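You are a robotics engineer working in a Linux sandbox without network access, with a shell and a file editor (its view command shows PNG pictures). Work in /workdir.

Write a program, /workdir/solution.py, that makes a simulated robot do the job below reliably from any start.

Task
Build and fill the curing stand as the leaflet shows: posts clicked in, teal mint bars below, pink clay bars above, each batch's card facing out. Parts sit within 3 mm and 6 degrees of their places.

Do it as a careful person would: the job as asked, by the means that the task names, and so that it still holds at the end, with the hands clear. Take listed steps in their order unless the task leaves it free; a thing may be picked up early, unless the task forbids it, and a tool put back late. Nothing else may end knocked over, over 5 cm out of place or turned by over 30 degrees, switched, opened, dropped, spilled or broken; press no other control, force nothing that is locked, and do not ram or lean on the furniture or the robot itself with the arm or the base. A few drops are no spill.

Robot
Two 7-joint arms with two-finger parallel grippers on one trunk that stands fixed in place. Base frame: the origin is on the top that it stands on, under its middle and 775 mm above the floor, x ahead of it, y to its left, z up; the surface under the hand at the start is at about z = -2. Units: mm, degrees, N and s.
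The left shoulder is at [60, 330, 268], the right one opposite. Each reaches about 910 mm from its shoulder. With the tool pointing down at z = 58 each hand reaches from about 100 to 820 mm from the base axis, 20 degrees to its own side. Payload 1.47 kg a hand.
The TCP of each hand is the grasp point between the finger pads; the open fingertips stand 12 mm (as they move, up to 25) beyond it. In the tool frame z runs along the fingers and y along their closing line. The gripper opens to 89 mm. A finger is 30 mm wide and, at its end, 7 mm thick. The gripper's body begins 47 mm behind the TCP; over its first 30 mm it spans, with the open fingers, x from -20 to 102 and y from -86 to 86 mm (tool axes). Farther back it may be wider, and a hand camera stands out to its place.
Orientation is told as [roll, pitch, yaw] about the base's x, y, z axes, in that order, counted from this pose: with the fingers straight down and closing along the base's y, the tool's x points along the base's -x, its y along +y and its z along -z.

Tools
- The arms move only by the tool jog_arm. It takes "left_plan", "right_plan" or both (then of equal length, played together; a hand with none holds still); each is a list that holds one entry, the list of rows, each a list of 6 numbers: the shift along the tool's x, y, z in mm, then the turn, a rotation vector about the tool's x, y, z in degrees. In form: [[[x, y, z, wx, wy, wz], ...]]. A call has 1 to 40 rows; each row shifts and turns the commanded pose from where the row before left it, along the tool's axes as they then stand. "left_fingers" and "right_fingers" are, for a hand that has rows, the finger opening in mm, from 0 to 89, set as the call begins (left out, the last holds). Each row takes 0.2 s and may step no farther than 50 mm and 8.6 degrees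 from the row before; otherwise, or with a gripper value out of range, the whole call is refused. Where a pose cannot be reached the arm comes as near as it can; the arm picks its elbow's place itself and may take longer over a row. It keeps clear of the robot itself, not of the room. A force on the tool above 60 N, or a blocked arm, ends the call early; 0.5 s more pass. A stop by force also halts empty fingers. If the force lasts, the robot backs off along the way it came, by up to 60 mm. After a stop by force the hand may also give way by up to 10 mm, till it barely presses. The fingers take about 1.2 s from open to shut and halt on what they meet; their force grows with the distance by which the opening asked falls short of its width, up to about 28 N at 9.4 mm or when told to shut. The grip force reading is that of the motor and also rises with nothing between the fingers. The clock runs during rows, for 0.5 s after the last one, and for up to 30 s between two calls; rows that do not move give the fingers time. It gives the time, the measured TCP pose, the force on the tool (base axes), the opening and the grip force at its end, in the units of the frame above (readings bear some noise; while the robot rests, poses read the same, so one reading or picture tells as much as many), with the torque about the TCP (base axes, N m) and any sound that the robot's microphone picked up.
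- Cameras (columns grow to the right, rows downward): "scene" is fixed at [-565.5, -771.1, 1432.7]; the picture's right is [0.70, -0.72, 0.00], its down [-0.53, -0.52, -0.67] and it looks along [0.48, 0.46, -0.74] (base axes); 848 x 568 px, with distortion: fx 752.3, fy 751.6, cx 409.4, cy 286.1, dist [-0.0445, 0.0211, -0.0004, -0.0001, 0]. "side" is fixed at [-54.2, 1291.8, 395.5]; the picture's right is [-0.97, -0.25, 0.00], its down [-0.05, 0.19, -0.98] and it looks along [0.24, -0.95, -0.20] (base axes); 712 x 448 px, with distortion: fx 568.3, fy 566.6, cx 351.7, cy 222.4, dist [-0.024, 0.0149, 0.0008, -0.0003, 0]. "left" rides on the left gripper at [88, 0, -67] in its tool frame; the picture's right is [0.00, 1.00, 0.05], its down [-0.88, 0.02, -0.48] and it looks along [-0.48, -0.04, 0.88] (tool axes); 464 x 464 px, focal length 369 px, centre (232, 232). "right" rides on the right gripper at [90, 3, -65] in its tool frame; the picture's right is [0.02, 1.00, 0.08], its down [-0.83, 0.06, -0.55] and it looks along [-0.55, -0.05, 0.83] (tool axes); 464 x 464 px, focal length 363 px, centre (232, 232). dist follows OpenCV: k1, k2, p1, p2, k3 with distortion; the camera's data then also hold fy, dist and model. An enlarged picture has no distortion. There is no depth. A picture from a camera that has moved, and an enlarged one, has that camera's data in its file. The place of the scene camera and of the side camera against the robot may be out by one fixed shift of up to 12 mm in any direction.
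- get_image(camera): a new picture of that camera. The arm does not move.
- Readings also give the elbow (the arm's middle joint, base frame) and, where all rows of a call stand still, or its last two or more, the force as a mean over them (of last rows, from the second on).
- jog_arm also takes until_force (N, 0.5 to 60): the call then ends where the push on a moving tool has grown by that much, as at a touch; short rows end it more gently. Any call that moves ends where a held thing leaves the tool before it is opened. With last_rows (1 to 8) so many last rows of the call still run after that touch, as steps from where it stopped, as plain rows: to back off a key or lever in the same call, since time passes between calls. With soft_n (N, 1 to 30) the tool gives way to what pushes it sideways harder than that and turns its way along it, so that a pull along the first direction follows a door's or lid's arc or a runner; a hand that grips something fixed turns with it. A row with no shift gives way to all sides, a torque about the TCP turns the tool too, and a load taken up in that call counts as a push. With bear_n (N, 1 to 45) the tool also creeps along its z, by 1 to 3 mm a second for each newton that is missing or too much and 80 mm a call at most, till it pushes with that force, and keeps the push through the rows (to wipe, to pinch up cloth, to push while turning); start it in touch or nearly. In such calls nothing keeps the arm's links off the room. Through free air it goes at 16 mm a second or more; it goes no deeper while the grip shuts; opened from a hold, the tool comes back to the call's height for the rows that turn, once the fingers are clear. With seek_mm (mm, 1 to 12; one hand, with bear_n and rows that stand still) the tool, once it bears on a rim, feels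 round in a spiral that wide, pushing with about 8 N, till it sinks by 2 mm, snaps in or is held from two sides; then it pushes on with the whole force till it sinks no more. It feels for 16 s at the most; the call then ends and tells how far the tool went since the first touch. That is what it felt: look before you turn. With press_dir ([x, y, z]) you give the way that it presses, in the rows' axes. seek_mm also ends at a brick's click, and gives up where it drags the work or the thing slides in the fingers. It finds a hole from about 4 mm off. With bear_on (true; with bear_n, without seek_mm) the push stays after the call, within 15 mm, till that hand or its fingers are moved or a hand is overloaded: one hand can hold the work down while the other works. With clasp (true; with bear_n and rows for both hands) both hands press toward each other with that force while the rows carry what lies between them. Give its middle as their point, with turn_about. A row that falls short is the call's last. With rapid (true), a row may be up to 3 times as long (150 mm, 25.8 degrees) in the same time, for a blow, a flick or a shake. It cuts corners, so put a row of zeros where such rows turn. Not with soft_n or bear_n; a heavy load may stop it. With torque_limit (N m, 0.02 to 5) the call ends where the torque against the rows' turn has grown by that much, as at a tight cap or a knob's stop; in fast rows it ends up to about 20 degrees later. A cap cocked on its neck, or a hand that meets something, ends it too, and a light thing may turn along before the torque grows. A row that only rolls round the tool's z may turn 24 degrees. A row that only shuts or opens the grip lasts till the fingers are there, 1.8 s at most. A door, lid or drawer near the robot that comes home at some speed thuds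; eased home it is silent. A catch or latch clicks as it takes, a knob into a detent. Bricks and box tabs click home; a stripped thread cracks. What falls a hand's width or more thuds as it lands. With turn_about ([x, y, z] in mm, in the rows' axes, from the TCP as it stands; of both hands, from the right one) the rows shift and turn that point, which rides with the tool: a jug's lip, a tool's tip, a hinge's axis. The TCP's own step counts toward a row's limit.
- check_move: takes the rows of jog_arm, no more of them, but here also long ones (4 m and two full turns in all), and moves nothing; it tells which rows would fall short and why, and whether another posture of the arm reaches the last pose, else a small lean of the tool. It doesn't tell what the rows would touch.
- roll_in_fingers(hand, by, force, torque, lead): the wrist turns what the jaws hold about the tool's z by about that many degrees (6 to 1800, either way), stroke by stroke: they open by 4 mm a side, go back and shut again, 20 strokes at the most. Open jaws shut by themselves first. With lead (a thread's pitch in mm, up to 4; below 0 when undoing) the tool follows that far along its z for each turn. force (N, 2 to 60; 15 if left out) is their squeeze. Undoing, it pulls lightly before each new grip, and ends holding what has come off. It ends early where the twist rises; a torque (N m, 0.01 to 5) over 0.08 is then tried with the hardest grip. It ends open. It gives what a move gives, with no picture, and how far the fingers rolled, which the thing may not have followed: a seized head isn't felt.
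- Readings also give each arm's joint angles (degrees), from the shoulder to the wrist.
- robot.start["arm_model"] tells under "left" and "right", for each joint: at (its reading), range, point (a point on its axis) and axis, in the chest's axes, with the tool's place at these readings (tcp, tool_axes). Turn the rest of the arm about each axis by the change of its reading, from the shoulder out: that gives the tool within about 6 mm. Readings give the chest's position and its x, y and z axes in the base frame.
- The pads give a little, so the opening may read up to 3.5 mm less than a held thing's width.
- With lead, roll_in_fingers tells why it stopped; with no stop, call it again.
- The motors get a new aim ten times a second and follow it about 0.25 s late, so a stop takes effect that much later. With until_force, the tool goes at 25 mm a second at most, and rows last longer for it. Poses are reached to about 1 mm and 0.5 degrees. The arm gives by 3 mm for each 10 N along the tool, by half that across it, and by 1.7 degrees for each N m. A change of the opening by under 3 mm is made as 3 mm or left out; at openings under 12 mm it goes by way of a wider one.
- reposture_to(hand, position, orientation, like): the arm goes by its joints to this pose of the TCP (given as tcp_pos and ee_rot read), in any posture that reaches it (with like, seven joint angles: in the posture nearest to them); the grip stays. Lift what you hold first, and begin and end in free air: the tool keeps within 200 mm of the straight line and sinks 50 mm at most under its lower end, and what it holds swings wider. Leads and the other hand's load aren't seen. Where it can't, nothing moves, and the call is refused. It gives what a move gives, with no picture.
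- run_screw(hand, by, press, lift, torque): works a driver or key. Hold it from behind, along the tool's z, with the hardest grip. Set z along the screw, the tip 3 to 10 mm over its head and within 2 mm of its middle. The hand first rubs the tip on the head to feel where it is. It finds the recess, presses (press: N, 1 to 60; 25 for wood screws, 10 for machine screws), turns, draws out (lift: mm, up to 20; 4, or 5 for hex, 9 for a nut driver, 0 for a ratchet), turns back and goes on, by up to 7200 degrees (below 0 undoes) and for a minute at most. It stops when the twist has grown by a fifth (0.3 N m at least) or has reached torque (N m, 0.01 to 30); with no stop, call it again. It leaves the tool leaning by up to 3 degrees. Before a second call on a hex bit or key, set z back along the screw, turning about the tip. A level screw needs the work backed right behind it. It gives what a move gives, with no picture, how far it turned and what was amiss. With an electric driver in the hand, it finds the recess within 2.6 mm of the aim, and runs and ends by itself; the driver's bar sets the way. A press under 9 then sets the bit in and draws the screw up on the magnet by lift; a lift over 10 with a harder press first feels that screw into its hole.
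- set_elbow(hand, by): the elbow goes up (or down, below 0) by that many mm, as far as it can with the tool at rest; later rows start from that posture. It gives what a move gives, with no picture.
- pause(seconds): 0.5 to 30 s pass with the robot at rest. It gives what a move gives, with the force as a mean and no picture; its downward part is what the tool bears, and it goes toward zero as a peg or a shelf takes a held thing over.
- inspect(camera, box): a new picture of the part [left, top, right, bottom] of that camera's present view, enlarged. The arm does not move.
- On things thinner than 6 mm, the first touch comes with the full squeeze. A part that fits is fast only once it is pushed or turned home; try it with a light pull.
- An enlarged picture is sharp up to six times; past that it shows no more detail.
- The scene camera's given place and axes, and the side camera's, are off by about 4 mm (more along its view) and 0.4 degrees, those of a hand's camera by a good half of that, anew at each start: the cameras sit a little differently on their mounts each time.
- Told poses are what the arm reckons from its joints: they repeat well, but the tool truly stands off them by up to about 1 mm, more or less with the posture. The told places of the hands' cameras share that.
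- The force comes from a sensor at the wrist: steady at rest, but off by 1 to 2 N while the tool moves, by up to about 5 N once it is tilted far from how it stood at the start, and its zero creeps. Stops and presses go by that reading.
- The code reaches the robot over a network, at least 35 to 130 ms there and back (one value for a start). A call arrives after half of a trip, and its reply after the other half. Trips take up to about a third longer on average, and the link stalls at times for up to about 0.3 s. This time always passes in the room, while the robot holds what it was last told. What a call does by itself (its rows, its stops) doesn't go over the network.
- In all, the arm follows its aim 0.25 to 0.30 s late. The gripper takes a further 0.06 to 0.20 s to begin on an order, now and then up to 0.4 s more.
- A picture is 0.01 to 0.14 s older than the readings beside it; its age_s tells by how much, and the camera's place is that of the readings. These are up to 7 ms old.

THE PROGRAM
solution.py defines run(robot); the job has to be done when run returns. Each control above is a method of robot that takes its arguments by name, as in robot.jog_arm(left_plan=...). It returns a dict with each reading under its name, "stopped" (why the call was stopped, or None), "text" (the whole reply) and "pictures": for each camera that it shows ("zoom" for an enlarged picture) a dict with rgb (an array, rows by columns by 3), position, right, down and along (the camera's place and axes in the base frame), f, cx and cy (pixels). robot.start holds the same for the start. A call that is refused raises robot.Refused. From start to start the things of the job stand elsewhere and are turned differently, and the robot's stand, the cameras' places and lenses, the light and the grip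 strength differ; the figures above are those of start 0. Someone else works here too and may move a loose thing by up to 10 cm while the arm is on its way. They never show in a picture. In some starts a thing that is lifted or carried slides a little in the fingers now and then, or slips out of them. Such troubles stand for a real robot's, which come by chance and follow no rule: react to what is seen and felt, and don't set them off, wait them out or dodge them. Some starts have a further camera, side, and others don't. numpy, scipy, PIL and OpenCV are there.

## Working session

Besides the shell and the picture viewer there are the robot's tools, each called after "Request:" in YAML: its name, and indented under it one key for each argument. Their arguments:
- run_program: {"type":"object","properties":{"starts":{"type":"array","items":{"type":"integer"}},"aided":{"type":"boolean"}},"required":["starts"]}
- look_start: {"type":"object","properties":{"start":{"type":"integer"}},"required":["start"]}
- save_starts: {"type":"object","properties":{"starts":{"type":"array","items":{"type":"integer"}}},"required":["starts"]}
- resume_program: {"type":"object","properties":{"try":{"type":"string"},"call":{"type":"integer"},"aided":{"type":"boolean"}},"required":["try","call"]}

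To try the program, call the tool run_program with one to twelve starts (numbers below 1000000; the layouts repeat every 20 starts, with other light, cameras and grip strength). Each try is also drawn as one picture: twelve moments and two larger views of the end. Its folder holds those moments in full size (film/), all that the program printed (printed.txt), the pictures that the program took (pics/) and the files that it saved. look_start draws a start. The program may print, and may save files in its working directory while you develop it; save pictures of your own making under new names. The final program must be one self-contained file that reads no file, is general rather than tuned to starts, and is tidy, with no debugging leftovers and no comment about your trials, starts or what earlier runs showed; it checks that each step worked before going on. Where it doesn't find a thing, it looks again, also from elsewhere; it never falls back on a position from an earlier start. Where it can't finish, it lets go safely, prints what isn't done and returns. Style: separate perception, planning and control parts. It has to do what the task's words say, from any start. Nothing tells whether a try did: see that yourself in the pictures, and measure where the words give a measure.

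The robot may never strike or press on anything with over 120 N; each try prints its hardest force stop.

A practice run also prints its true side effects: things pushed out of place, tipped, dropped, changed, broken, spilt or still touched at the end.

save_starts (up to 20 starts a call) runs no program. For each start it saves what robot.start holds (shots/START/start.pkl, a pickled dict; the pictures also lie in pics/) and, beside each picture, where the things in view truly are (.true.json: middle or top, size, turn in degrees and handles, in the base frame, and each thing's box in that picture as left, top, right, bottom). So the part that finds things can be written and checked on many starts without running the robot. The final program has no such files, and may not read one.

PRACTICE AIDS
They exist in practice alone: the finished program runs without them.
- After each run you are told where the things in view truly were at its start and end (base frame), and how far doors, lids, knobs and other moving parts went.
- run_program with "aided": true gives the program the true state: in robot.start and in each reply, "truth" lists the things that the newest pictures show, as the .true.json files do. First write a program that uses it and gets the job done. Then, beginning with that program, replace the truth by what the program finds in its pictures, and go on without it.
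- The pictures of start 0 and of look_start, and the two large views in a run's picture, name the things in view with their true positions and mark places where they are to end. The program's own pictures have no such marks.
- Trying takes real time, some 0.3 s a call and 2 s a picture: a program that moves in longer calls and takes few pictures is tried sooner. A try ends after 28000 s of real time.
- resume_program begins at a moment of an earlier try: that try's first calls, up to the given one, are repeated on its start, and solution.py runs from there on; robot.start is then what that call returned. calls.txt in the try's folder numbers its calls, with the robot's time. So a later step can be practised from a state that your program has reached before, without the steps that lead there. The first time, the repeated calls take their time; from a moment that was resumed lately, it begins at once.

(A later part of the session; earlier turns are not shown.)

```bash
cd /workdir && cat src/22_parts.py src/32_fit.py
```

```text
@dataclass
class Edges:
    """Points on edges. On an outline, outward leads away from the part; elsewhere it is zero."""
    points: np.ndarray
    tangents: np.ndarray
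    outward: np.ndarray

    @classmethod
    def join(cls, pieces):
        return cls(*(np.concatenate(column) for column in zip(*(vars(piece).values() for piece in pieces))))

    @classmethod
    def line(cls, start, end, outward=(0, 0, 0), spacing=4.0):
        count = max(2, round(np.linalg.norm(end - start) / spacing))
        points = start + (end - start) * (np.arange(count)[:, None] + 0.8) / (count + 0.6)
        return cls(points, np.tile(unit(end - start), (count, 1)), np.tile(outward, (count, 1)))

    @classmethod
    def circle(cls, centre, radius, count=20):
        angles = np.arange(count) * 2 * np.pi / count
        spokes = np.c_[np.cos(angles), np.sin(angles), np.zeros(count)]
        return cls(centre + radius * spokes, np.cross(EZ, spokes), 0 * spokes)

    @classmethod
    def top_of(cls, box, spacing=4.0):
        corners = box.corners()[[1, 3, 7, 5]]
        return cls.join([cls.line(corners[i - 1], corners[i], spacing=spacing) for i in range(4)])

    @classmethod
    def of_box(cls, box, eye, rounding=0.0, spacing=4.0, creases=True):
        """The edges that an eye sees of a cuboid with rounded edges."""
        eye, half, pieces = apply(inverse(box.pose), eye), box.size / 2 - rounding, []
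        for along, first, second in ((EX, EY, EZ), (EY, EZ, EX), (EZ, EX, EY)):
            for a, b in itertools.product((first, -first), (second, -second)):
                middle = (a + b) * half
                faces_seen = sum((eye - middle) @ face > rounding for face in (a, b))
                outward = unit(np.cross(along, eye - middle)) * (faces_seen == 1)
                outward *= np.sign(outward @ (a + b))
                if faces_seen == 1 or (faces_seen == 2 and creases):
                    middle = middle + rounding * (outward if faces_seen == 1 else unit(a + b))
                    ends = apply(box.pose, [middle - along * half, middle + along * half])
                    pieces.append(cls.line(*ends, box.pose[:3, :3] @ outward, spacing))
        return cls.join(pieces)


def lattice(xs, ys, zs):
    return np.array(list(itertools.product(xs, ys, zs)), float)


@dataclass
class Pinch:
    """A way to hold a part: where the fingertips meet it and along which line they close.

    The part is so wide there, and it reaches so far below that point.
    """
    point: np.ndarray
    axis: np.ndarray
    width: float
    cost: float
    below: float = np.inf


class Shape:
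    """A part as it is drawn, stretched by the scale that is measured on the stand."""
    SOLIDS = []
    PERCH, HEADROOM = 0.0, 90.0
    RESTING = np.array([8.0, 8.0, 0.7, 0.1, 0.1, 10.0])
    SYMMETRIES = LOOKALIKES = [np.eye(4)]
    FREE_STANCES = []

    def __init__(self, scale):
        self.scale = scale
        self.boxes = [self.box(*corners) for corners in self.SOLIDS]

    def box(self, low, high):
        return Box.spanning(np.eye(4), low * self.scale, high * self.scale)

    def circle(self, centre, radius, count=20):
        return Edges.circle(centre * self.scale, radius * self.scale[0], count)

    @cached_property
    def probes(self):
        """Points just inside and just outside of the part."""
        inside = np.concatenate([box.grown(-3.0).surface(22) for box in self.boxes])
        outside = np.concatenate([box.grown(4.0).surface(30) for box in self.boxes])
        return inside, outside[np.min([box.distance(outside) for box in self.boxes], 0) > 3.9]

    def lifted(self, pose):
        """The pose that a part at this one has once the fingers have shut on it."""
        return pose

    def underside(self, pose):
        return min(apply(pose, box.corners())[:, 2].min() for box in self.boxes)


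class Bar(Shape):
    """A soap bar on its long edge, with x across its thickness."""
    HEIGHT = 55.0
    SOLIDS = [((-12.5, -35, -HEIGHT / 2), (12.5, 35, HEIGHT / 2))]
    SYMMETRIES = [np.eye(4), turn(x=180), turn(y=180), turn(z=180)]
    STANCES = [(stance, range(0, 180, 9)) for stance in (np.eye(4), turn(y=90), turn(x=90))]
    FREE_STANCES = [(stance, range(0, 180, 30)) for stance in (np.eye(4), turn(x=90), turn(y=90))]

    def edges(self, eye):
        return Edges.of_box(self.boxes[0], eye, rounding=2.0)

    def pinches(self, up):
        size = self.boxes[0].size
        for axis, width in zip(np.eye(3), size):
            aside = unit(np.cross(up, axis))
            farthest, half_height = max(abs(aside) @ size / 2 - 15, 9), abs(up) @ size / 2
            for along, rise in itertools.product((0, farthest, -farthest), (0, half_height - 15)):
                yield Pinch(along * aside + rise * up, axis, width, abs(along) / 12 + rise / 12, half_height + rise)


class Post(Shape):
    """A round post, from its shoulder down, with the pin above."""
    RADIUS, LENGTH, PIN_RADIUS, PIN_LENGTH = 8.0, 100.0, 4.8, 19.0
    SOLIDS = [((-7.2, -7.2, -LENGTH), (7.2, 7.2, 0)), ((-4.3, -4.3, 0), (4.3, 4.3, PIN_LENGTH))]
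    SYMMETRIES = [turn(z=angle) for angle in range(0, 360, 30)]
    CUP = np.array([(-20, -20, 0), (20, 20, 16)])
    PERCH, HEADROOM = 4.0, 160.0
    STANCES = [(np.eye(4), [0])] + [(turn(y=lean), range(0, 360, step)) for lean, step in ((9, 30), (20, 12), (90, 6))]
    FREE_STANCES = [(np.eye(4), [0]), (turn(y=90), range(0, 360, 90))]

    def edges(self, eye):
        across = unit(np.cross(eye, EZ))
        pieces = [self.circle((0, 0, 0), self.RADIUS), self.circle((0, 0, self.PIN_LENGTH), 2.8, 10),
                  self.circle((0, 0, 1.2 - self.LENGTH), self.RADIUS)]
        for side in (across, -across):
            for radius, low, high in ((self.RADIUS, -self.LENGTH, 0), (self.PIN_RADIUS, 0, 15.7)):
                ends = (radius * side + np.outer([low, high], EZ)) * self.scale
                pieces.append(Edges.line(*ends, side))
        return Edges.join(pieces)

    def pinches(self, up):
        first, across, radius = unit(np.cross(EZ, up + 1e-6 * EX)), up * [1, 1, 0], self.RADIUS * self.scale[0]
        lean = max(np.linalg.norm(across), 0.1)
        for angle, down in itertools.product(range(0, 180, 15), (27, 45, 63)):
            yield Pinch(-down * EZ - (radius - 2.5) * across, apply(turn(z=angle), first), 2 * radius,
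                        down / 18 - 1.5, radius / lean - radius + 2.5)

    @cached_property
    def screens(self):
        return [Box(box.pose, box.size * [0.85, 0.85, 1]) for box in self.boxes]

    @cached_property
    def probes(self):
        heights = np.arange(-80, 0, 15)
        around = np.r_[lattice((-13, 13), [0], heights), lattice([0], (-13, 13), heights), lattice((-9, 9), (-9, 9), [14, 27])]
        return lattice([0], [0], np.arange(-82, 15, 8)) * self.scale, around * self.scale


class Card(Shape):
    """A card above the middle of its lower edge, printed on the side toward -y."""
    WIDTH, HEIGHT = 60.0, 42.0
    SOLIDS = [((-WIDTH / 2, -1.05, 0), (WIDTH / 2, 1.05, HEIGHT))]
    RESTING = np.array([1.0, 0.5, 0.7, 4.0, 0.3, 0.4])
    STANCES = [(np.eye(4), range(0, 180, 3))]
    LOOKALIKES = [turn_about(pivot, x=lean) for pivot in [HEIGHT * EZ] for lean in (0, 20, -20)]
    FLIPS = [(0, 0, 0), (0, 0, 180)]
    COLOURED = lattice(range(-24, 25, 3), [-1], range(18, 36, 3))

    def edges(self, eye):
        edges = Edges.of_box(self.boxes[0], eye, spacing=3.0)
        return Edges(edges.points, edges.tangents, 0 * edges.outward)

    def pinches(self, up):
        for bite, cost in ((13, 0.0), (9, 1.5)):
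            yield Pinch((self.HEIGHT * self.scale[2] - bite) * EZ, EY, self.boxes[0].size[1], cost)

    @cached_property
    def probes(self):
        along = np.arange(-26, 27, 4)
        beside = np.r_[lattice(along[::2], (-8, 8), [self.HEIGHT]), lattice((-42, -37, 37, 42), [0], [self.HEIGHT])]
        return lattice(along, [0], [self.HEIGHT]) * self.scale, beside * self.scale


class WaitingCard(Card):
    """A card in the block that it waits in."""
    SOLIDS = Card.SOLIDS + [((-36, -8, -4), (36, 8, 10))]
    RESTING = np.array([8.0, 8.0, 0.7, 3.0, 0.1, 10.0])
    LOOKALIKES = Shape.LOOKALIKES

    def edges(self, eye):
        return Edges.join([super().edges(eye), Edges.top_of(self.boxes[1])])

    @cached_property
    def block_walls(self):
        return [self.box((-36, side * 1.8, -4), (36, side * 8, 10)) for side in (1, -1)]


class LyingCard(Card):
    """A card that has fallen over. Its lower half has less white print on the colour."""
    RESTING, LOOKALIKES = Shape.RESTING, Shape.LOOKALIKES
    STANCES = [(turn(x=lean), range(0, span, 6)) for lean, span in ((90, 180), (68, 360))]
    FLIPS = Card.FLIPS + [(180, 0, 0), (0, 180, 0)]
    COLOURED = lattice(range(-24, 25, 2), [-1], range(6, 20, 2))
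    RISE, BITE = 32.0, 13.0

    def edges(self, eye):
        return Edges.of_box(self.boxes[0], eye, spacing=3.0, creases=False)

    def lifted(self, pose):
        """One finger raises the upper edge and takes it along a little."""
        side = np.sign(pose[2, 1])
        flat = level_pose(origin(pose) + 17.3 * EZ, heading(pose[:3, 0])) @ turn(x=90 * side) @ shift(z=-20.5)
        return flat @ turn_about((self.HEIGHT * self.scale[2] - self.BITE) * EZ, x=-self.RISE * side)

    def pinches(self, up):
        """At an upper corner, which has to overhang the table."""
        width, thickness, height = self.boxes[0].size
        for side, covered in itertools.product((1, -1), range(12, 25)):
            yield Pinch(np.array([side * ((width + PAD_WIDTH) / 2 - covered), 0, height - self.BITE]), EY, thickness,
                        (24 - covered) / 3)

    @cached_property
    def probes(self):
        rim = np.r_[lattice((-35, 35), [0], (5, 21, 37)), lattice((-24, -8, 8, 24), [0], (-5, 47))]
        return lattice(np.linspace(-26, 26, 5), [0], np.linspace(4, 38, 4)) * self.scale, rim * self.scale


class Rack(Shape):
    """Two rails with six pockets, and a card holder at the front, toward -y."""
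    POCKET_FLOOR, POCKET_DEPTH = 12.0, 9.0
    SLOT_FLOOR, SLOT_MOUTH, SLOT_LINE, SLOT_LENGTH = 4.0, 14.0, -50.0, 61.6
    POCKETS = np.arange(-110.0, 111.0, 44.0)
    CORNERS = lattice((-150, 150), (30, -30), [0])
    SOLIDS = [((-138, 18, 0), (138, 42, 21)), ((-138, -42, 0), (138, -18, 21)), ((-36, -58, 0), (36, -42, 14))]

    @cached_property
    def dividers(self):
        return [self.box((max(x - 6.7, -136.1), side * 18, 12), (min(x + 6.7, 136.1), side * 35.8, 21.15))
                for x in np.arange(-132, 133, 44) for side in (1, -1)]

    @cached_property
    def fences(self):
        return [self.box((-138, side * 37.2, 12), (138, side * 40.5, 20.2)) for side in (1, -1)]

    @cached_property
    def rails(self):
        return [self.box((-138, side * 18, 0), (138, side * 42, 12)) for side in (1, -1)]

    @cached_property
    def slot(self):
        return self.box((-self.SLOT_LENGTH / 2, self.SLOT_LINE - 1.8, self.SLOT_FLOOR),
                        (self.SLOT_LENGTH / 2, self.SLOT_LINE + 1.8, self.SLOT_MOUTH))

    @cached_property
    def screens(self):
        holder = [self.box((-36, self.SLOT_LINE + side * 1.8, 0), (36, self.SLOT_LINE + side * 8, 14)) for side in (1, -1)]
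        return self.dividers + self.fences + self.rails + holder + self.boxes[3:]

    @cached_property
    def marks(self):
        return Edges.join([Edges.top_of(box, 6.0) for box in self.dividers] + [Edges.top_of(self.boxes[2])]
                          + [Edges.top_of(self.slot, 2.5)])


class Shelf(Rack):
    """The upper shelf, above the middle of its underside."""
    SOLIDS = Rack.SOLIDS + [((side * 138, -42, 0), (side * 163, 42, 12)) for side in (1, -1)]
    HEADROOM = 30.0
    LOOKALIKES = [np.eye(4), turn(z=180)]
    STANCES = [(np.eye(4), range(0, 180, 3))]

    def edges(self, eye):
        holes = [self.circle(corner + 12 * EZ, 5.5, 16) for corner in self.CORNERS]
        frame = [Edges.of_box(box, eye, spacing=9.0) for box in self.rails + self.boxes[3:]]
        return Edges.join([self.marks] + holes + frame)

    def pinches(self, up):
        for middle, width, cost in ((30, 24, 0.0), (-38, 40, 1.5)):
            yield Pinch(np.array([0, middle * self.scale[1], 4.0]), EY, width * self.scale[1], cost)

    @cached_property
    def probes(self):
        inside = np.r_[lattice(np.linspace(-132, 132, 9), (-35, -25, 25, 35), [10]), lattice((-150, 150), (-12, 12), [10])]
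        outside = np.r_[lattice((-125, -90, -55, 55, 90, 125), (-52, -7, 7, 52), [10]), lattice((-172, 172), (-25, 0, 25), [10])]
        return inside * self.scale, outside * self.scale


class Base(Rack):
    """The lower rack, above the middle of the board that is screwed to the table."""
    THICKNESS, SOCKET_DEPTH = 14.0, 14.0
    SOLIDS = Rack.SOLIDS + [((-175, -68, -THICKNESS), (175, 68, 0))]

    def edges(self, eye):
        rings = [self.circle(corner + self.SOCKET_DEPTH * EZ, radius, 24) for corner in self.CORNERS for radius in (11.8, 9.7)]
        screws = [self.circle(spot, 3.6, 12) for spot in lattice((-163, 163), (-57, 57), [0.7])]
        board = Edges.of_box(self.boxes[3], eye, rounding=2.5, spacing=7.0, creases=False)
        return Edges.join([self.marks, board] + rings + screws)

    @cached_property
    def probes(self):
        outside = np.r_[lattice(np.arange(-160, 161, 40), (-75, 75), [-7]), lattice((-182, 182), np.arange(-60, 61, 20), [-7])]
        return lattice(np.linspace(-169, 169, 6), (-63, 0, 63), [-2]) * self.scale, outside * self.scale


class Brink:
    """An edge of the table top, with x leading off it."""
    boxes = []

    def edges(self, eye):
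        return Edges.line(-300 * EY, 300 * EY, EX, 8.0)


class Fingertips:
    """The edges of the fingers that their own camera sees, in the tool frame."""
    LINES = [((-11, 0, -1.5), (11, 0, -1.5), 1.5), ((-14.3, 0, -4), (-14.3, 0, -28), 2.0),
             ((14.4, 2.8, -0.6), (14.4, 5.3, -0.6), 0.3), ((9, 12.6, -9), (9, 12.6, -28), 4.0)]
    boxes = []

    def __init__(self, opening):
        self.corner = np.array([0, opening / 2, fingertip_depth(opening)])

    def edges(self, eye):
        return Edges.join([Edges.line((self.corner + start) * side, (self.corner + end) * side, spacing=spacing)
                           for start, end, spacing in self.LINES for side in ((1, 1, 1), (1, -1, 1))])


@dataclass(eq=False)
class Thing:
    """A part at its place. Its colour is one of those that Colours knows."""
    name: str
    shape: Shape
    colour: str
    pose: np.ndarray = None

    @property
    def boxes(self):
        return [box.moved(self.pose) for box in self.shape.boxes]

    @property
    def screens(self):
        """The cuboids that hide what lies behind the thing."""
        return [box.moved(self.pose) for box in getattr(self.shape, "screens", self.shape.boxes)]

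    @property
    def position(self):
        return origin(self.pose)

    @property
    def lifted(self):
        return self.shape.lifted(self.pose)

    @property
    def middle(self):
        return origin(self.boxes[0].pose)

    def at(self, pose):
        return Thing(self.name, self.shape, self.colour, pose)


# ======================================================================================
# Perception: fitting shapes to the edges in pictures
# ======================================================================================

SCATTER = np.r_[np.zeros((1, 6)), np.random.default_rng(0).normal(size=(250, 6))]
SETTLED = np.array([1.5, 1.5, 1.0, 2.0, 2.0, 2.0])
ASKEW = np.array([8.0, 8.0, 1.5, 3.0, 3.0, 10.0])
LOOSE = np.array([8.0, 8.0, 8.0, 12.0, 12.0, 12.0])
STEADY = np.array([0.8, 0.3, 0.8, 0.3, 0.8, 0.3])
SAGGED = np.array([0.8, 0.3, 2.0, 0.3, 0.8, 0.3])
SLID = np.array([8.0, 0.3, 8.0, 0.3, 15.0, 0.3])
FAR_SLIDES = [(x, 0, z, 0, pitch, 0) for x, z, pitch in itertools.product((-16, 0, 16), (0, 12), (-50, -25, 0, 25, 50))]


class Matches:
    """The steps in a picture that lie near the edges of a thing, with their distances in mm."""

    def __init__(self, view, thing, reach, screens=()):
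        edges = thing.shape.edges(apply(inverse(thing.pose), view.eye))
        points = apply(thing.pose, edges.points)
        tangents, outward = (vectors @ thing.pose[:3, :3].T for vectors in (edges.tangents, edges.outward))
        normals = unit(np.cross(tangents, points - view.eye))
        normals[(normals * outward).sum(1) < 0] *= -1
        seen = view.shows(points) & view.shows(points + 1.5 * normals)
        seen[seen] = ~hidden(view.eye, points[seen], [box.grown(-0.9) for box in thing.screens] + list(screens))
        self.view, self.points, self.normals, self.outline = view, points[seen], normals[seen], outward[seen].any(1)
        self.importance = 0.25 + 0.75 * self.outline
        self.pixels = view.project(self.points)
        across = view.project(self.points + self.normals) - self.pixels
        self.pixel_size = 1 / np.maximum(np.linalg.norm(across, axis=1), 1e-3)
        self.offsets, self.strengths = self.steps(unit(across), reach, thing.colour)

    def steps(self, across, reach, colour):
        count = int(np.clip(reach / self.pixel_size.min(initial=9), 3, 45)) + 3
        ticks = np.arange(-count, count + 1)
        lines = self.pixels[:, None] + ticks[:, None] * across[:, None]
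        values = self.view.sample(self.view.smooth, lines)
        slope = np.linalg.norm(values[:, 2:] - values[:, :-2], axis=2)[:, 1:-1]
        before, here, after = slope[:, :-2], slope[:, 1:-1], slope[:, 2:]
        peaks = (here > before) & (here >= after)
        offsets = ticks[3:-3] + peaks * 0.5 * (before - after) / np.minimum(before - 2 * here + after, -1e-6)
        strengths = ramp(here, 5, 25)
        if self.outline.any():
            inside = self.view.sample(getattr(self.view.colours, colour), lines[self.outline])
            strengths[self.outline] *= 0.08 + 0.92 * ramp(inside[:, :-6] - inside[:, 6:], 0.05, 0.5)
        return offsets * self.pixel_size[:, None], strengths * peaks

    def targets(self, moved, blur):
        """For points that have moved by so much: the step that each is drawn to, and how surely."""
        blur = np.maximum(blur, 0.7 * self.pixel_size)[:, None]
        weights = self.strengths * np.exp(-0.5 * ((self.offsets - moved[:, None]) / blur) ** 2)
        total = weights.sum(1) + 1e-9
        targets = (weights * self.offsets).sum(1) / total
        doubt = (weights * ((self.offsets - targets[:, None]) / blur) ** 2).sum(1) / total
        return targets, total / (total + 0.25), doubt

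    def agreement(self):
        """For each point, from 0 to 1, how well a step lies right on it."""
        return np.minimum(self.targets(np.zeros(len(self.points)), 0.6)[1] / 0.75, 1)

    def merit(self, moved, blur):
        """For each column of moves, how many points come to lie near a step."""
        width = max(blur / np.median(self.pixel_size), 1.0)
        near = ndimage.gaussian_filter1d(self.strengths, width, axis=1, mode="constant") * 2.5 * width
        cells = np.rint(moved / self.pixel_size[:, None]).astype(int) + near.shape[1] // 2
        near = np.take_along_axis(np.pad(near, ((0, 0), (1, 1))), np.clip(cells + 1, 0, near.shape[1] + 1), 1)
        return self.importance @ (near / (near + 0.5))

    def levers(self, frame):
        """How far each point moves across its edge for each of the six nudges of a frame."""
        twists = np.radians(np.cross(self.points - origin(frame), self.normals))
        return np.c_[self.normals @ frame[:3, :3], twists @ frame[:3, :3]]


def solve_matches(matches, levers, spread, pull, reach, guess=0.0):
    """The change of the unknowns that lays the edges on the steps, with pull expected within spread.

    An outline may look a little wide or narrow in each picture, which is solved for as well.
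    """
    count = len(spread)
    rows = [np.c_[lever, np.outer(match.outline * match.pixel_size, swell)]
            for match, lever, swell in zip(matches, levers, np.eye(len(matches)))]
    stiffness = 1 / np.r_[spread, np.full(len(matches), 0.35)] ** 2
    pull, change = np.r_[pull, np.zeros(len(matches))], np.zeros(len(stiffness))
    change[:count] = guess
    for blur in np.geomspace(reach / 2, reach / 6, 5):
        normal, drive = np.diag(stiffness), stiffness * pull
        for match, row in zip(matches, rows):
            target, trust, doubt = match.targets(row @ change, blur)
            trust = trust / (1 + 12 * doubt)
            weight = trust * min(1, 40 / (trust.sum() + 1)) / (0.15 ** 2 + (0.4 * match.pixel_size) ** 2)
            normal, drive = normal + row.T @ (weight[:, None] * row), drive + row.T @ (weight * target)
        change = np.linalg.solve(normal, drive)
    return change[:count]


def fit(thing, views, spread, frame=None, reaches=(6.0, 3.0, 1.5), screens=()):
    """The thing moved onto its edges in the views. It may be off by about spread along and about the frame's axes."""
    frame = levelled(thing.pose) if frame is None else frame
    start, moved = inverse(frame) @ thing.pose, np.zeros(6)
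    for reach in reaches:
        matches = [match for match in (Matches(view, thing, reach, screens) for view in views) if len(match.points)]
        levers, guess = [match.levers(frame @ shift(*moved[:3])) for match in matches], np.zeros(6)
        if matches and reach == reaches[0]:
            extent = np.minimum(spread, 0.5 * reach / np.maximum(abs(np.concatenate(levers)).max(0), 1e-3))
            for share in (1.0, 0.4):
                trials = guess + share * SCATTER * extent
                merits = sum(match.merit(lever @ trials.T, share * reach / 5) for match, lever in zip(matches, levers))
                guess = trials[np.argmax(merits * (1 - 0.01 * ((trials / spread) ** 2).sum(1)))]
            reach = reach / 2
        moved += solve_matches(matches, levers, spread, -moved, reach, guess)
        thing = thing.at(frame @ nudge(moved) @ start)
    return thing


def support(thing, views, screens=()):
    """The share of the thing's edges in sight that the views confirm; outlines count most."""
    matches = [Matches(view, thing, 1.5, screens) for view in views]
    return sum(match.importance @ match.agreement() for match in matches) / (3 + sum(match.importance.sum() for match in matches))


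def best_fit(thing, views, screens, spreads, frame=None):
    """The support and the fit nearest to the guess, unless one from a wider search does clearly better."""
    rating, best = -1.0, thing
    for spread, reaches in itertools.product(spreads, ((6.0, 3.0, 1.5), (14.0, 7.0, 3.0, 1.5))):
        if rating < 0.85:
            other = fit(thing, views, spread, frame, reaches, screens)
            other_rating = support(other, views, screens)
            if other_rating > rating + 0.08:
                rating, best = other_rating, other
    return rating, best


def fit_in_hand(thing, view, screens, pads):
    """A held thing as the view shows it. It may have sagged or turned between the pads; a card shows too little for that."""
    def attempt(start, step, spread, reaches, doubt):
        fitted = fit(start.at(pads @ nudge(step) @ inverse(pads) @ start.pose), [view], spread, pads, reaches, screens)
        return support(fitted, [view], screens) - doubt, fitted

    def best():
        return max(attempts, key=lambda entry: entry[0])

    attempts = [attempt(thing, np.zeros(6), STEADY, (6.0, 3.0, 1.5), 0.0)]
    if not isinstance(thing.shape, Card):
        down = np.r_[unit(-pads[2, :3] * [1, 0, 1]), 0, 0, 0]
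        attempts += [attempt(thing, sag * down, SAGGED, (4.0, 1.5), 0.02 + sag / 400) for sag in range(4, 21, 4)]
        attempts += [attempt(best()[1], np.zeros(6), SLID, reaches, 0.08) for reaches in ((6.0, 3.0, 1.5), (14.0, 7.0, 3.0, 1.5))]
    if best()[0] < 0.5:
        attempts += [attempt(thing, step, SLID, (10.0, 5.0, 3.0, 1.5), 0.15) for step in FAR_SLIDES]
    return best()[1]


def staying(thing, views, screens):
    """The support for the thing being still at its place."""
    return support(fit(thing, views, SETTLED, None, (3.0, 1.5), screens), views, screens)


def in_sight(thing, view, screens):
    """The share of the thing's edges that the view would show."""
    return len(Matches(view, thing, 1.5, screens).points) / len(thing.shape.edges(apply(inverse(thing.pose), view.eye)).points)


def presence(thing, views):
    """From 1, where the views show the thing's colour at its place, to -1 for bare table."""
    points = apply(thing.pose, thing.shape.probes[0])
    return np.mean([view.sample(view.colours.evidence(thing.colour) * view.clear, view.project(points)) for view in views])


def calibrate(base, views, fingertips, reaches):
    """Finds place and scale of the base and corrects the cameras' mounts.

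    The views show the base. The fingertips are pairs of a view and the fingers in it.
    """
    mounts = list(dict.fromkeys(view.mount for view, _ in fingertips))
    spread = np.r_[20, 20, 20, 0.03, 0.03, 5, 0.1, 0.1, np.tile([2.0, 2.0, 3.5, 0.25, 0.25, 0.25], len(mounts)),
                   np.full(3 * len(views), 0.5)]
    for reach in reaches:
        matches = [Matches(view, thing, reach) for view, thing in [(view, base) for view in views] + fingertips]
        levers = []
        for match, chosen in zip(matches, np.eye(len(matches), len(views))):
            stretch = apply(inverse(base.pose), match.points) * (match.normals @ base.pose[:3, :3]) / base.shape.scale
            of_base = np.c_[match.levers(base.pose), stretch[:, :2].sum(1), stretch[:, 2]] * chosen.sum()
            of_mounts = [-match.levers(match.view.pose) * (mount is match.view.mount) for mount in mounts]
            levers.append(np.hstack([of_base, *of_mounts, np.kron(chosen, match.normals)]))
        pull = np.concatenate([step_between(base.pose, levelled(base.pose)), 1 - base.shape.scale[1:],
                               *(step_between(mount.correction, np.eye(4)) for mount in mounts), np.zeros(3 * len(views))])
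        change = solve_matches(matches, levers, spread, pull, reach)
        base = Thing(base.name, Base(base.shape.scale + change[[6, 6, 7]]), base.colour, base.pose @ nudge(change))
        for index, mount in enumerate(mounts):
            mount.correction = mount.correction @ nudge(change[8 + 6 * index:])
    return base.at(levelled(base.pose))
```

```bash
cd /workdir && cat src/33_search.py src/34_scene.py src/40_seats.py src/31_colours.py
```

```text
# ======================================================================================
# Perception: searching for things
# ======================================================================================

class Volume:
    """A grid of points in a cuboid, each with the mean of what the views say about it."""
    SPACING = np.array([3.0, 3.0, 4.0])

    def __init__(self, views, opinion, area):
        self.frame = area.pose @ shift(*-area.size / 2) @ np.diag([*self.SPACING, 1])
        self.to_cells = np.linalg.inv(self.frame)
        counts = (area.size / self.SPACING).astype(int) + 1
        sums = np.zeros((*counts[::-1], 2), np.float32)
        for view in views:
            weight = view.clear * view.cover([area.grown(8)])
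            picture = np.dstack([cv2.GaussianBlur(opinion(view.colours), (0, 0), 1.0) * weight, weight])
            matrix = view.matrix @ self.frame
            for level, layer in enumerate(sums if weight.any() else []):
                plane = np.c_[matrix[:, :2], matrix[:, 2] * level + matrix[:, 3]]
                layer += cv2.warpPerspective(picture, plane, counts[:2], flags=cv2.INTER_LINEAR | cv2.WARP_INVERSE_MAP)
        self.seen = sums[..., 1].T
        self.values = sums[..., 0].T / np.maximum(self.seen, 1)

    def at(self, points):
        cells = np.rint(apply(self.to_cells, points)).astype(int)
        inside = ((cells >= 0) & (cells < self.values.shape)).all(-1)
        return inside * self.values[tuple(np.moveaxis(cells * inside[..., None], -1, 0))]

    @cached_property
    def filled(self):
        return apply(self.frame, np.argwhere(self.values > 0.3))

    def empty(self, boxes):
        """No guess will start from inside these cuboids."""
        for box in boxes:
            self.filled = self.filled[box.distance(self.filled) > 0]

    def guesses(self, shape, turns, floor=None):
        """Poses at which the shape fills the volume and stands out, best first. With a floor, it rests on that."""
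        inside, outside = shape.probes
        found = []
        for turned in turns:
            within, around = apply(turned, inside), apply(turned, outside)
            spots = np.concatenate([self.filled - probe for probe in within[[0, -1]]])
            if floor is None:
                spots = spots[::1 + len(spots) // 800]
            else:
                height = floor - shape.underside(turned)
                spots = spots[abs(spots[:, 2] - height) <= self.SPACING[2] / 2] * [1, 1, 0] + height * EZ
            for every in (len(within) // 4, 1):
                fill = self.at(spots[:, None] + within[every // 2::every]).mean(1)
                spots, fill = spots[fill > 0.35], fill[fill > 0.35]
            scores = fill - 0.6 * self.at(spots[:, None] + around).mean(1)
            while len(scores) and scores.max() > 0.55:
                best = spots[scores.argmax()]
                found.append((scores.max(), shift(*best) @ turned))
                apart = np.linalg.norm(spots - best, axis=1) > 18
                spots, scores = spots[apart], scores[apart]
        poses = []
        for _, pose in sorted(found, key=lambda entry: -entry[0]):
            if all(np.linalg.norm(origin(pose) - origin(other)) > 16 for other in poses):
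                poses.append(pose)
        return poses

    def score(self, thing):
        within, around = (self.at(apply(thing.pose, probes)).mean() for probes in thing.shape.probes)
        return within - 0.6 * around


def overlap(boxes, others):
    """How deep two sets of cuboids reach into each other; below zero they are apart."""
    return -Obstacles(others).gaps(np.eye(4), boxes)[0]


LIKELY, SURE = 0.8, 1.0
ANY_TURNS = np.array([turn(*vector) for vector in Rotation.random(1600, random_state=0).as_rotvec(degrees=True)])


def search(kind, views, area, floor, scene, most):
    """Up to so many things of a kind in the area, standing on the floor or, with no floor, lying anyhow."""
    solids = scene.screens()
    volume = Volume(views, lambda colours: colours.evidence(kind.colour), area)
    volume.empty(solids)
    if floor is None:
        spreads, groups = (LOOSE,), np.array_split(ANY_TURNS, 8)
    else:
        spreads = kind.shape.RESTING, LOOSE
        groups = [[turn(z=yaw) @ stance for yaw in yaws] for stance, yaws in kind.shape.STANCES]
    rated = []
    for turns in groups:
        poses = [pose for pose in volume.guesses(kind.shape, turns, floor) if overlap(kind.at(pose).boxes, solids) < 9]
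        for pose, turned in itertools.product(poses[:2 * most + 1], kind.shape.LOOKALIKES):
            near = [view for view in views if in_sight(kind.at(pose), view, solids) > 0.2]
            rating, thing = best_fit(kind.at(pose @ turned), near, solids, spreads)
            if scene.bears(thing):
                rated.append((rating + 0.4 * volume.score(thing) - 0.3 / max(len(near), 1) ** 2, thing))
        if len(best_apart(rated, solids, SURE)) >= most:
            break
    return best_apart(rated, solids, LIKELY)[:most]


def best_apart(rated, solids, least):
    """The things that are rated well enough, best first, without those that reach into a better one."""
    found = []
    for rating, thing in sorted(rated, key=lambda entry: -entry[0]):
        if rating > least and overlap(thing.boxes, solids + [box for other in found for box in other.boxes]) < 4:
            found.append(thing)
    return found


def read_card(card, views, screens, former=None):
    """The batch that a card is seen to be printed for, and its pose. Where the print is hidden, a former pose decides."""
    faces = []
    for flip in card.shape.FLIPS:
        pose = card.pose @ turn_about(origin(card.shape.boxes[0].pose), *flip)
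        points, total, redness = apply(pose, card.shape.COLOURED * card.shape.scale), 0.0, 0.0
        for view in views:
            facing = max(unit(origin(pose) - view.eye) @ pose[:3, 1] - 0.15, 0)
            weights = facing * view.shows(points) * ~hidden(view.eye, points, screens)
            redness += weights @ view.sample(view.colours.red, view.project(points))
            total += weights.sum()
        likeness = 0.0 if former is None else 0.005 * pose[:3, 0] @ former[:3, 0]
        faces.append(((abs(redness) - 0.1 * total) / (total + 1) + likeness, redness, pose))
    coloured, redness, pose = max(faces, key=lambda face: face[0])
    return ("clay" if redness > 0 else "mint") if coloured > 0.006 else None, pose


def find_base(views):
    """The rough place and scale of the base on the top that the robot stands on, or None."""
    volume = Volume(views, lambda colours: colours.evidence("wood"), Box.spanning(np.eye(4), (50, -750, 0), (900, 750, 9)))
    solid = ndimage.uniform_filter(volume.values[:, :, 1], 35)
    cells = np.argwhere(solid > max(solid.max() - 0.25, 0.3))[::2]
    spots = apply(volume.frame, np.c_[cells, np.full(len(cells), 2.2)])
    best, base = 0.8, None
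    for size in np.arange(0.78, 1.2, 0.04) if len(spots) else []:
        shape = Base(np.array([size, size, 1]))
        for yaw in range(-180, 0, 3):
            within, around = (volume.at(spots[:, None] + apply(turn(z=yaw), probes)).mean(1) for probes in shape.probes)
            scores = within - 0.6 * around
            if scores.max() > best:
                best, base = scores.max(), Thing("base", shape, "wood", level_pose(spots[scores.argmax()], yaw))
    return base


def measure_brink(views, frame, roughly):
    """How far the table top reaches along the x of a frame on it."""
    brink = Thing("brink", Brink(), "table", frame @ shift(x=roughly))
    return step_between(frame, fit(brink, views, np.array([10, 0.01, 0.01, 0.01, 0.01, 0.01]), None, (16, 8, 4, 2)).pose)[0]


def find_table(views, ground):
    """The table top as a slab, square to the frame on it under the base."""
    half = np.array([900.0, 750.0, 0.0])
    bare = Volume(views, lambda colours: colours.table, Box(ground, 2 * half))
    light = Volume(views, lambda colours: colours.light, Box(ground, 2 * half))
    unseen = bare.seen[:, :, 0] < 0.9
    xs, ys = (np.arange(count) * 3.0 - start for count, start in zip(unseen.shape, half))

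    def edge(places, share, least):
        beyond = places[(places > least) & (share.filled(0) < 0.4)]
        return beyond.min(initial=places.max())

    shares = np.ma.array(bare.values[:, :, 0], mask=unseen)
    across = shares[:, abs(ys + 50) < 280].mean(1)
    left, right = (side * measure_brink(views, ground @ turn(z=90 - 90 * side), edge(side * xs, across, 450)) for side in (-1, 1))
    inner = (xs > left) & (xs < right)
    profile = np.ma.median(np.ma.array(light.values[:, :, 0], mask=unseen)[inner & (abs(xs) > 330)], axis=0).filled(9)
    rise = ndimage.gaussian_filter1d(np.minimum(profile, 0.6), 1.5, order=1)
    rise = rise * (ys > 250)
    back = ys[np.argmax(rise > 0.4 * rise.max())]
    return Box.spanning(ground, (left, -edge(-ys, shares[inner].mean(0), 350), -40), (right, back, 0))


def find_leaflet(views, ground):
    """Cuboids around the leaflet, which leans back behind the base."""
    paper = Volume(views, lambda colours: colours.white, Box.spanning(ground, (-450, 20, 0), (450, 330, 240)))
    xs, lines = np.arange(-420.0, 421.0, 3.0), []
    for yaw, back in itertools.product(range(-12, 13), range(70, 260, 3)):
        frame = ground @ shift(y=back) @ turn(z=yaw)
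        behind, before = (paper.at(apply(frame, lattice(xs, [y], [0]))) for y in (4, -4))
        lines.append(((behind - before).sum(), frame))
    foot = max(lines, key=lambda line: line[0])[1]
    sheets = []
    for lean in range(8, 39):
        white = paper.at(apply(foot @ turn(x=-lean), lattice(xs, [0], range(20, 220, 8)))).reshape(len(xs), -1).mean(1)
        sheets.append(((np.diff(white) ** 2).sum(), lean, white))
    _, lean, white = max(sheets, key=lambda sheet: sheet[0])
    labels, _ = ndimage.label(ndimage.binary_closing(white > 0.55, np.ones(31)))
    if not labels.any():
        return []
    left, right = xs[labels == np.bincount(labels[labels > 0]).argmax()][[0, -1]]
    return [Box.spanning(foot @ turn(x=-lean), (left - 5, -2, 0), (right + 5, 110, 0.78 * (right - left)))]


def find_clutter(views, area, known):
    """Cuboids around whatever stands in the area besides the known things."""
    volume = Volume(views, lambda colours: cv2.morphologyEx(colours.table, cv2.MORPH_OPEN, np.ones((7, 7))), area)
    solid = (volume.seen > 1.9) & (volume.values * volume.seen < 0.6)
    columns = solid[:, :, 8:14].all(2)
    cells = np.argwhere(columns)
    for level in (5, 40):
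        points = apply(volume.frame, np.c_[cells, np.full(len(cells), level)])
        columns[tuple(cells.T)] &= Obstacles(known).distances(points).min(1) > 14
    labels, count = ndimage.label(ndimage.binary_opening(columns, np.ones((6, 6))))
    boxes = []
    for label in range(1, count + 1):
        cells = np.argwhere(labels == label)
        levels = 8 + np.cumprod(solid[labels == label][:, 8:].mean(0) > 0.15).sum()
        low, high = np.r_[cells.min(0) - 3, 0] * volume.SPACING, np.r_[cells.max(0) + 3, levels + 2] * volume.SPACING
        boxes.append(Box.spanning(area.pose @ shift(*-area.size / 2), low, high))
    return boxes


# ======================================================================================
# Perception: the scene
# ======================================================================================

PARTS = {"upper shelf": (Shelf, "wood", 1), "mint bar": (Bar, "mint", 6), "clay bar": (Bar, "clay", 6),
         "post": (Post, "brown", 4), "mint card": (Card, "streak", 1), "clay card": (Card, "streak", 1)}


class Scene:
    """What is known about the table and the things on it."""

    def __init__(self, base):
        self.base, self.scale = base, base.shape.scale
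        self.ground = base.pose @ shift(z=-Base.THICKNESS * self.scale[2])
        self.floor = origin(self.ground)[2]
        self.things, self.seated, self.clutter = [], [], []
        self.last_seen, self.last_held = None, {}
        # Until the table has been surveyed, the arms keep out of all space in which something may stand.
        self.table = Box.spanning(self.ground, (-900, -700, -40), (900, 400, 135))
        self.fixtures = [Box.spanning(self.ground, (-270, front, 0), (270, 400, top)) for front, top in ((130, 230), (190, 320))]
        self.surroundings = [Box.spanning(self.ground, (-1500, 330, 0), (1500, 600, 1500))]

    def survey(self, views):
        self.table = find_table(views, self.ground)
        (left, _), (right, back) = self.extent
        self.surroundings = [Box.spanning(self.ground, (-1500, back, 0), (1500, back + 200, 1500))]
        self.surroundings += [Box.spanning(self.ground, (edge + np.sign(edge) * gap, -900, -100), (3 * edge, back, top))
                              for edge in (left, right) for gap, top in ((42, -22), (270, 160))]
        self.fixtures = find_leaflet(views, self.ground)
        self.find_missing(views)
        self.find_missing(views, tumbled=True)
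        feet = [apply(inverse(self.ground) @ post.pose, -Post.LENGTH * self.scale * EZ) for post in self.named("post")]
        cups = [Box.spanning(self.ground @ shift(*foot[:2]), *Post.CUP * self.scale) for foot in feet]
        self.clutter = cups + find_clutter(views, self.area(170), self.screens() + [cup.grown(10) for cup in cups])

    @property
    def extent(self):
        """The table's near left and far right corners in the ground frame."""
        return apply(inverse(self.ground), self.table.corners())[[0, -1], :2]

    def named(self, name):
        return [thing for thing in self.things if thing.name == name]

    def missing(self):
        """How many things of each name have no known place."""
        counts = {name: count - len(self.named(name)) for name, (_, _, count) in PARTS.items()}
        return {name: count for name, count in counts.items() if count > 0}

    def obstacles(self, without=None):
        things = [self.base] + [thing for thing in self.things if thing is not without]
        return Obstacles([self.table] + self.surroundings + self.fixtures + self.clutter
                         + [box for thing in things for box in thing.boxes])

    @contextmanager
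    def without(self, thing):
        """The scene as it would be if the thing were gone."""
        self.things.remove(thing)
        yield
        self.things.append(thing)

    def screens(self, without=None):
        things = [thing for thing in [self.base] + self.things if thing is not without]
        return self.fixtures + [box for thing in things for box in thing.screens]

    def area(self, height, around=None, rim=-12):
        """The space over the table, or over its part around a point."""
        low, high = self.extent + [[-rim], [rim]]
        if around is not None:
            middle = np.clip(apply(inverse(self.ground), around)[:2], low, high)
            low, high = np.maximum(low, middle - 230), np.minimum(high, middle + 230)
        return Box.spanning(self.ground, (*low, -4), (*high, height))

    def bears(self, thing):
        """Whether a thing rests on the table or on another thing, rather than in it or in the air."""
        height = thing.shape.underside(thing.pose) - self.floor
        return height > -5 and (height < 20 or overlap(thing.boxes, self.screens(thing)) > -4)

    def find_missing(self, views, around=None, tumbled=False):
        for name, count in self.missing().items():
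            shape, colour, _ = PARTS[name]
            kind = Thing(name, shape(self.scale), colour)
            if shape is Card and tumbled:
                self.find_fallen_card(kind, views, around)
            elif shape is Card:
                self.find_waiting_cards(views, around)
            elif tumbled:
                self.add(search(kind, views, self.area(260, around), None, self, count))
            else:
                floor = self.floor + shape.PERCH * self.scale[2]
                self.add(search(kind, views, self.area(shape.HEADROOM, around), floor, self, count))

    def find_waiting_cards(self, views, around):
        kind = Thing("card", WaitingCard(self.scale), "streak")
        names = [name for name in self.missing() if PARTS[name][0] is Card and name not in self.last_held]
        for found in search(kind, views, self.area(70, around), self.floor, self, len(names)) if names else []:
            batch, pose = read_card(found, views, self.screens())
            if f"{batch} card" in names and not self.named(f"{batch} card"):
                self.add([Thing(f"{batch} card", found.shape, found.colour, pose)])

    def find_fallen_card(self, kind, views, around):
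        """Looks for a card that has been in the fingers: upright, lying on the table, or anyhow."""
        lying, screens, rated = Thing(kind.name, LyingCard(self.scale), "card"), self.screens(), []
        floors = self.floor + np.array([0, 5, 11, 18, 28, 118]) * self.scale[2]
        for sought, floor in [(kind, floor) for floor in floors] + [(lying, self.floor), (lying, None)]:
            if kind.name in self.last_held and (floor is not None or not rated):
                for found in search(sought, views, self.area(260, around, 25), floor, self, 1):
                    batch, pose = read_card(found, views, screens, self.last_held[kind.name])
                    rating = support(found, views, screens)
                    if f"{batch} card" == kind.name or (not batch and pose[2, 1] > 0.7 and rating > 0.8):
                        rated.append((rating, (lying if abs(pose[2, 1]) > 0.7 else kind).at(pose)))
        self.add(best_apart(rated, screens, 0.5)[:1])

    def add(self, things):
        """Notes things that were found, and drops the clutter that they had been taken for."""
        self.things += things
        for thing in things:
            self.clutter = [box for box in self.clutter
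                            if box.size[2] < 30 or np.linalg.norm((origin(box.pose) - thing.middle)[:2]) > 30]

    def is_roofed(self, thing):
        """Whether a thing is part of the stand and has the upper shelf over it."""
        return thing in self.seated and any(shelf in self.seated and thing.position[2] < shelf.position[2] + 2
                                            for shelf in self.named("upper shelf") if shelf is not thing)

    def confirm(self, thing, views, needed=0.5):
        """Updates the place of a thing that the views should show, or forgets it if it is not there."""
        screens = self.screens(thing)
        views = [view for view in views if in_sight(thing, view, screens) > 0.3]
        if len(views) < 1 + (thing in self.seated) or self.is_roofed(thing):
            return
        rating, fitted = best_fit(thing, views, screens, (thing.shape.RESTING, LOOSE if len(views) > 1 else ASKEW))
        if thing in self.seated:
            in_place = staying(thing, views, screens)
            if in_place > 0.45 or (rating < max(in_place + 0.4, 0.7) and presence(thing, views) > -0.2):
                return
            self.seated.remove(thing)
        if rating < needed:
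            self.lose(thing)
        elif rating > 0.45:
            thing.pose = fitted.pose

    def lose(self, thing):
        self.things.remove(thing)
        self.last_seen = thing.position

    def take(self, thing):
        """Notes that a thing has left its place."""
        if isinstance(thing.shape, WaitingCard):
            self.fixtures += [box.moved(thing.pose) for box in thing.shape.block_walls]
        shape, thing.colour, _ = PARTS[thing.name]
        thing.shape, self.last_held[thing.name] = shape(self.scale), thing.pose
        self.lose(thing)


# ======================================================================================
# Planning: where the parts belong
# ======================================================================================

@dataclass(eq=False)
class Seat:
    """A place for a part of that name, on a rack or on the table. The part goes so deep into it."""
    name: str
    pose: np.ndarray
    rack: Thing = None
    depth: float = 0.0

    def misfit(self, thing):
        """How far a thing is from sitting here, as a share of 3 mm or of 6 degrees."""
        tilt = min(np.linalg.norm(step_between(self.pose @ turned, thing.pose)[3:]) for turned in thing.shape.SYMMETRIES)
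        if isinstance(thing.shape, Post):
            tilt = angle_between(thing.pose[:3, 2], EZ)
        return max(np.linalg.norm(thing.position - origin(self.pose)) / 3, tilt / 6)


def seats_for(name, scene):
    """The places that the leaflet shows for the parts of that name."""
    racks = scene.named("upper shelf") if name.startswith("clay") else [scene.base]
    points, depth = {Bar: (lattice(Rack.POCKETS, [0], [Rack.POCKET_FLOOR + Bar.HEIGHT / 2]), Rack.POCKET_DEPTH),
                     Card: (lattice([0], [Rack.SLOT_LINE], [Rack.SLOT_FLOOR]), Rack.SLOT_MOUTH - Rack.SLOT_FLOOR),
                     Post: (Rack.CORNERS + Post.LENGTH * EZ, Base.SOCKET_DEPTH),
                     Shelf: (lattice([0], [0], [Post.LENGTH]), Post.PIN_LENGTH)}[PARTS[name][0]]
    return [Seat(name, rack.pose @ shift(*point * scene.scale), rack, depth * scene.scale[2])
            for rack in racks for point in points]


def ramp(values, zero, one):
    return np.clip((values - zero) / (one - zero), 0, 1).astype(np.float32)


class Colours:
    """How well each pixel fits each material, once the grey table has set the white balance."""

    def __init__(self, rgb, clear):
        logs = np.log(cv2.GaussianBlur(rgb.astype(np.float32), (0, 0), 0.8) + 6)
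        tint, light = -np.diff(logs, axis=2), logs.mean(2)
        used = clear[::4, ::4] > 0
        tints, lights, cast = tint[::4, ::4][used], light[::4, ::4][used], np.zeros(2)
        for radius in (0.3, 0.15, 0.1):
            apart = np.linalg.norm(tints - cast, axis=1)
            grey = apart <= max(radius, np.percentile(apart, 2))
            cast = np.median(tints[grey], 0)
        self.red, self.yellow = np.moveaxis(tint - cast, 2, 0)
        self.light = light - float(min(np.percentile(lights[grey], 30), np.log(105)))
        self.chroma = np.hypot(self.red, self.yellow)

    @cached_property
    def table(self):
        return ramp(self.chroma, 0.17, 0.09) * ramp(self.light, 0.75, 0.5)

    @cached_property
    def white(self):
        return ramp(self.chroma, 0.27, 0.17) * ramp(self.light, 0.45, 0.7)

    @cached_property
    def mint(self):
        return np.maximum(ramp(self.red, -0.06, -0.22), 0.6 * self.white)

    @cached_property
    def clay(self):
        pink = ramp(self.red, 0.07, 0.18) * ramp(self.yellow - 0.45 * self.red, 0.14, 0.06)
        return np.maximum(pink * ramp(self.light + 2 * self.chroma, 0.3, 0.6), 0.6 * self.white)

    @cached_property
    def wood(self):
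        return ramp(self.chroma, 0.14, 0.26) * ramp(self.yellow - 0.8 * self.red, 0.0, 0.1) * ramp(self.red, 0.0, 0.08)

    @cached_property
    def brown(self):
        warm = ramp(self.red, 0.08, 0.18) * ramp(self.yellow - 0.3 * self.red, -0.02, 0.06)
        return warm * ramp(self.light + 1.5 * self.yellow, 0.85, 0.55)

    @cached_property
    def streak(self):
        """Thin pale lines, such as the edge of a card."""
        raised_light = cv2.morphologyEx(self.light, cv2.MORPH_TOPHAT, np.ones((9, 9)))
        return cv2.dilate(ramp(raised_light, 0.15, 0.4) * ramp(self.chroma, 0.4, 0.25), np.ones((2, 2)))

    @cached_property
    def card(self):
        return np.max([self.mint, self.clay, self.white, self.streak], axis=0)

    def evidence(self, colour):
        """From 1 for that colour to -1 for bare table; other things, which may hide it, lie between."""
        fit = getattr(self, colour)
        return fit - (1 - fit) * (0.3 + 0.7 * self.table)
```

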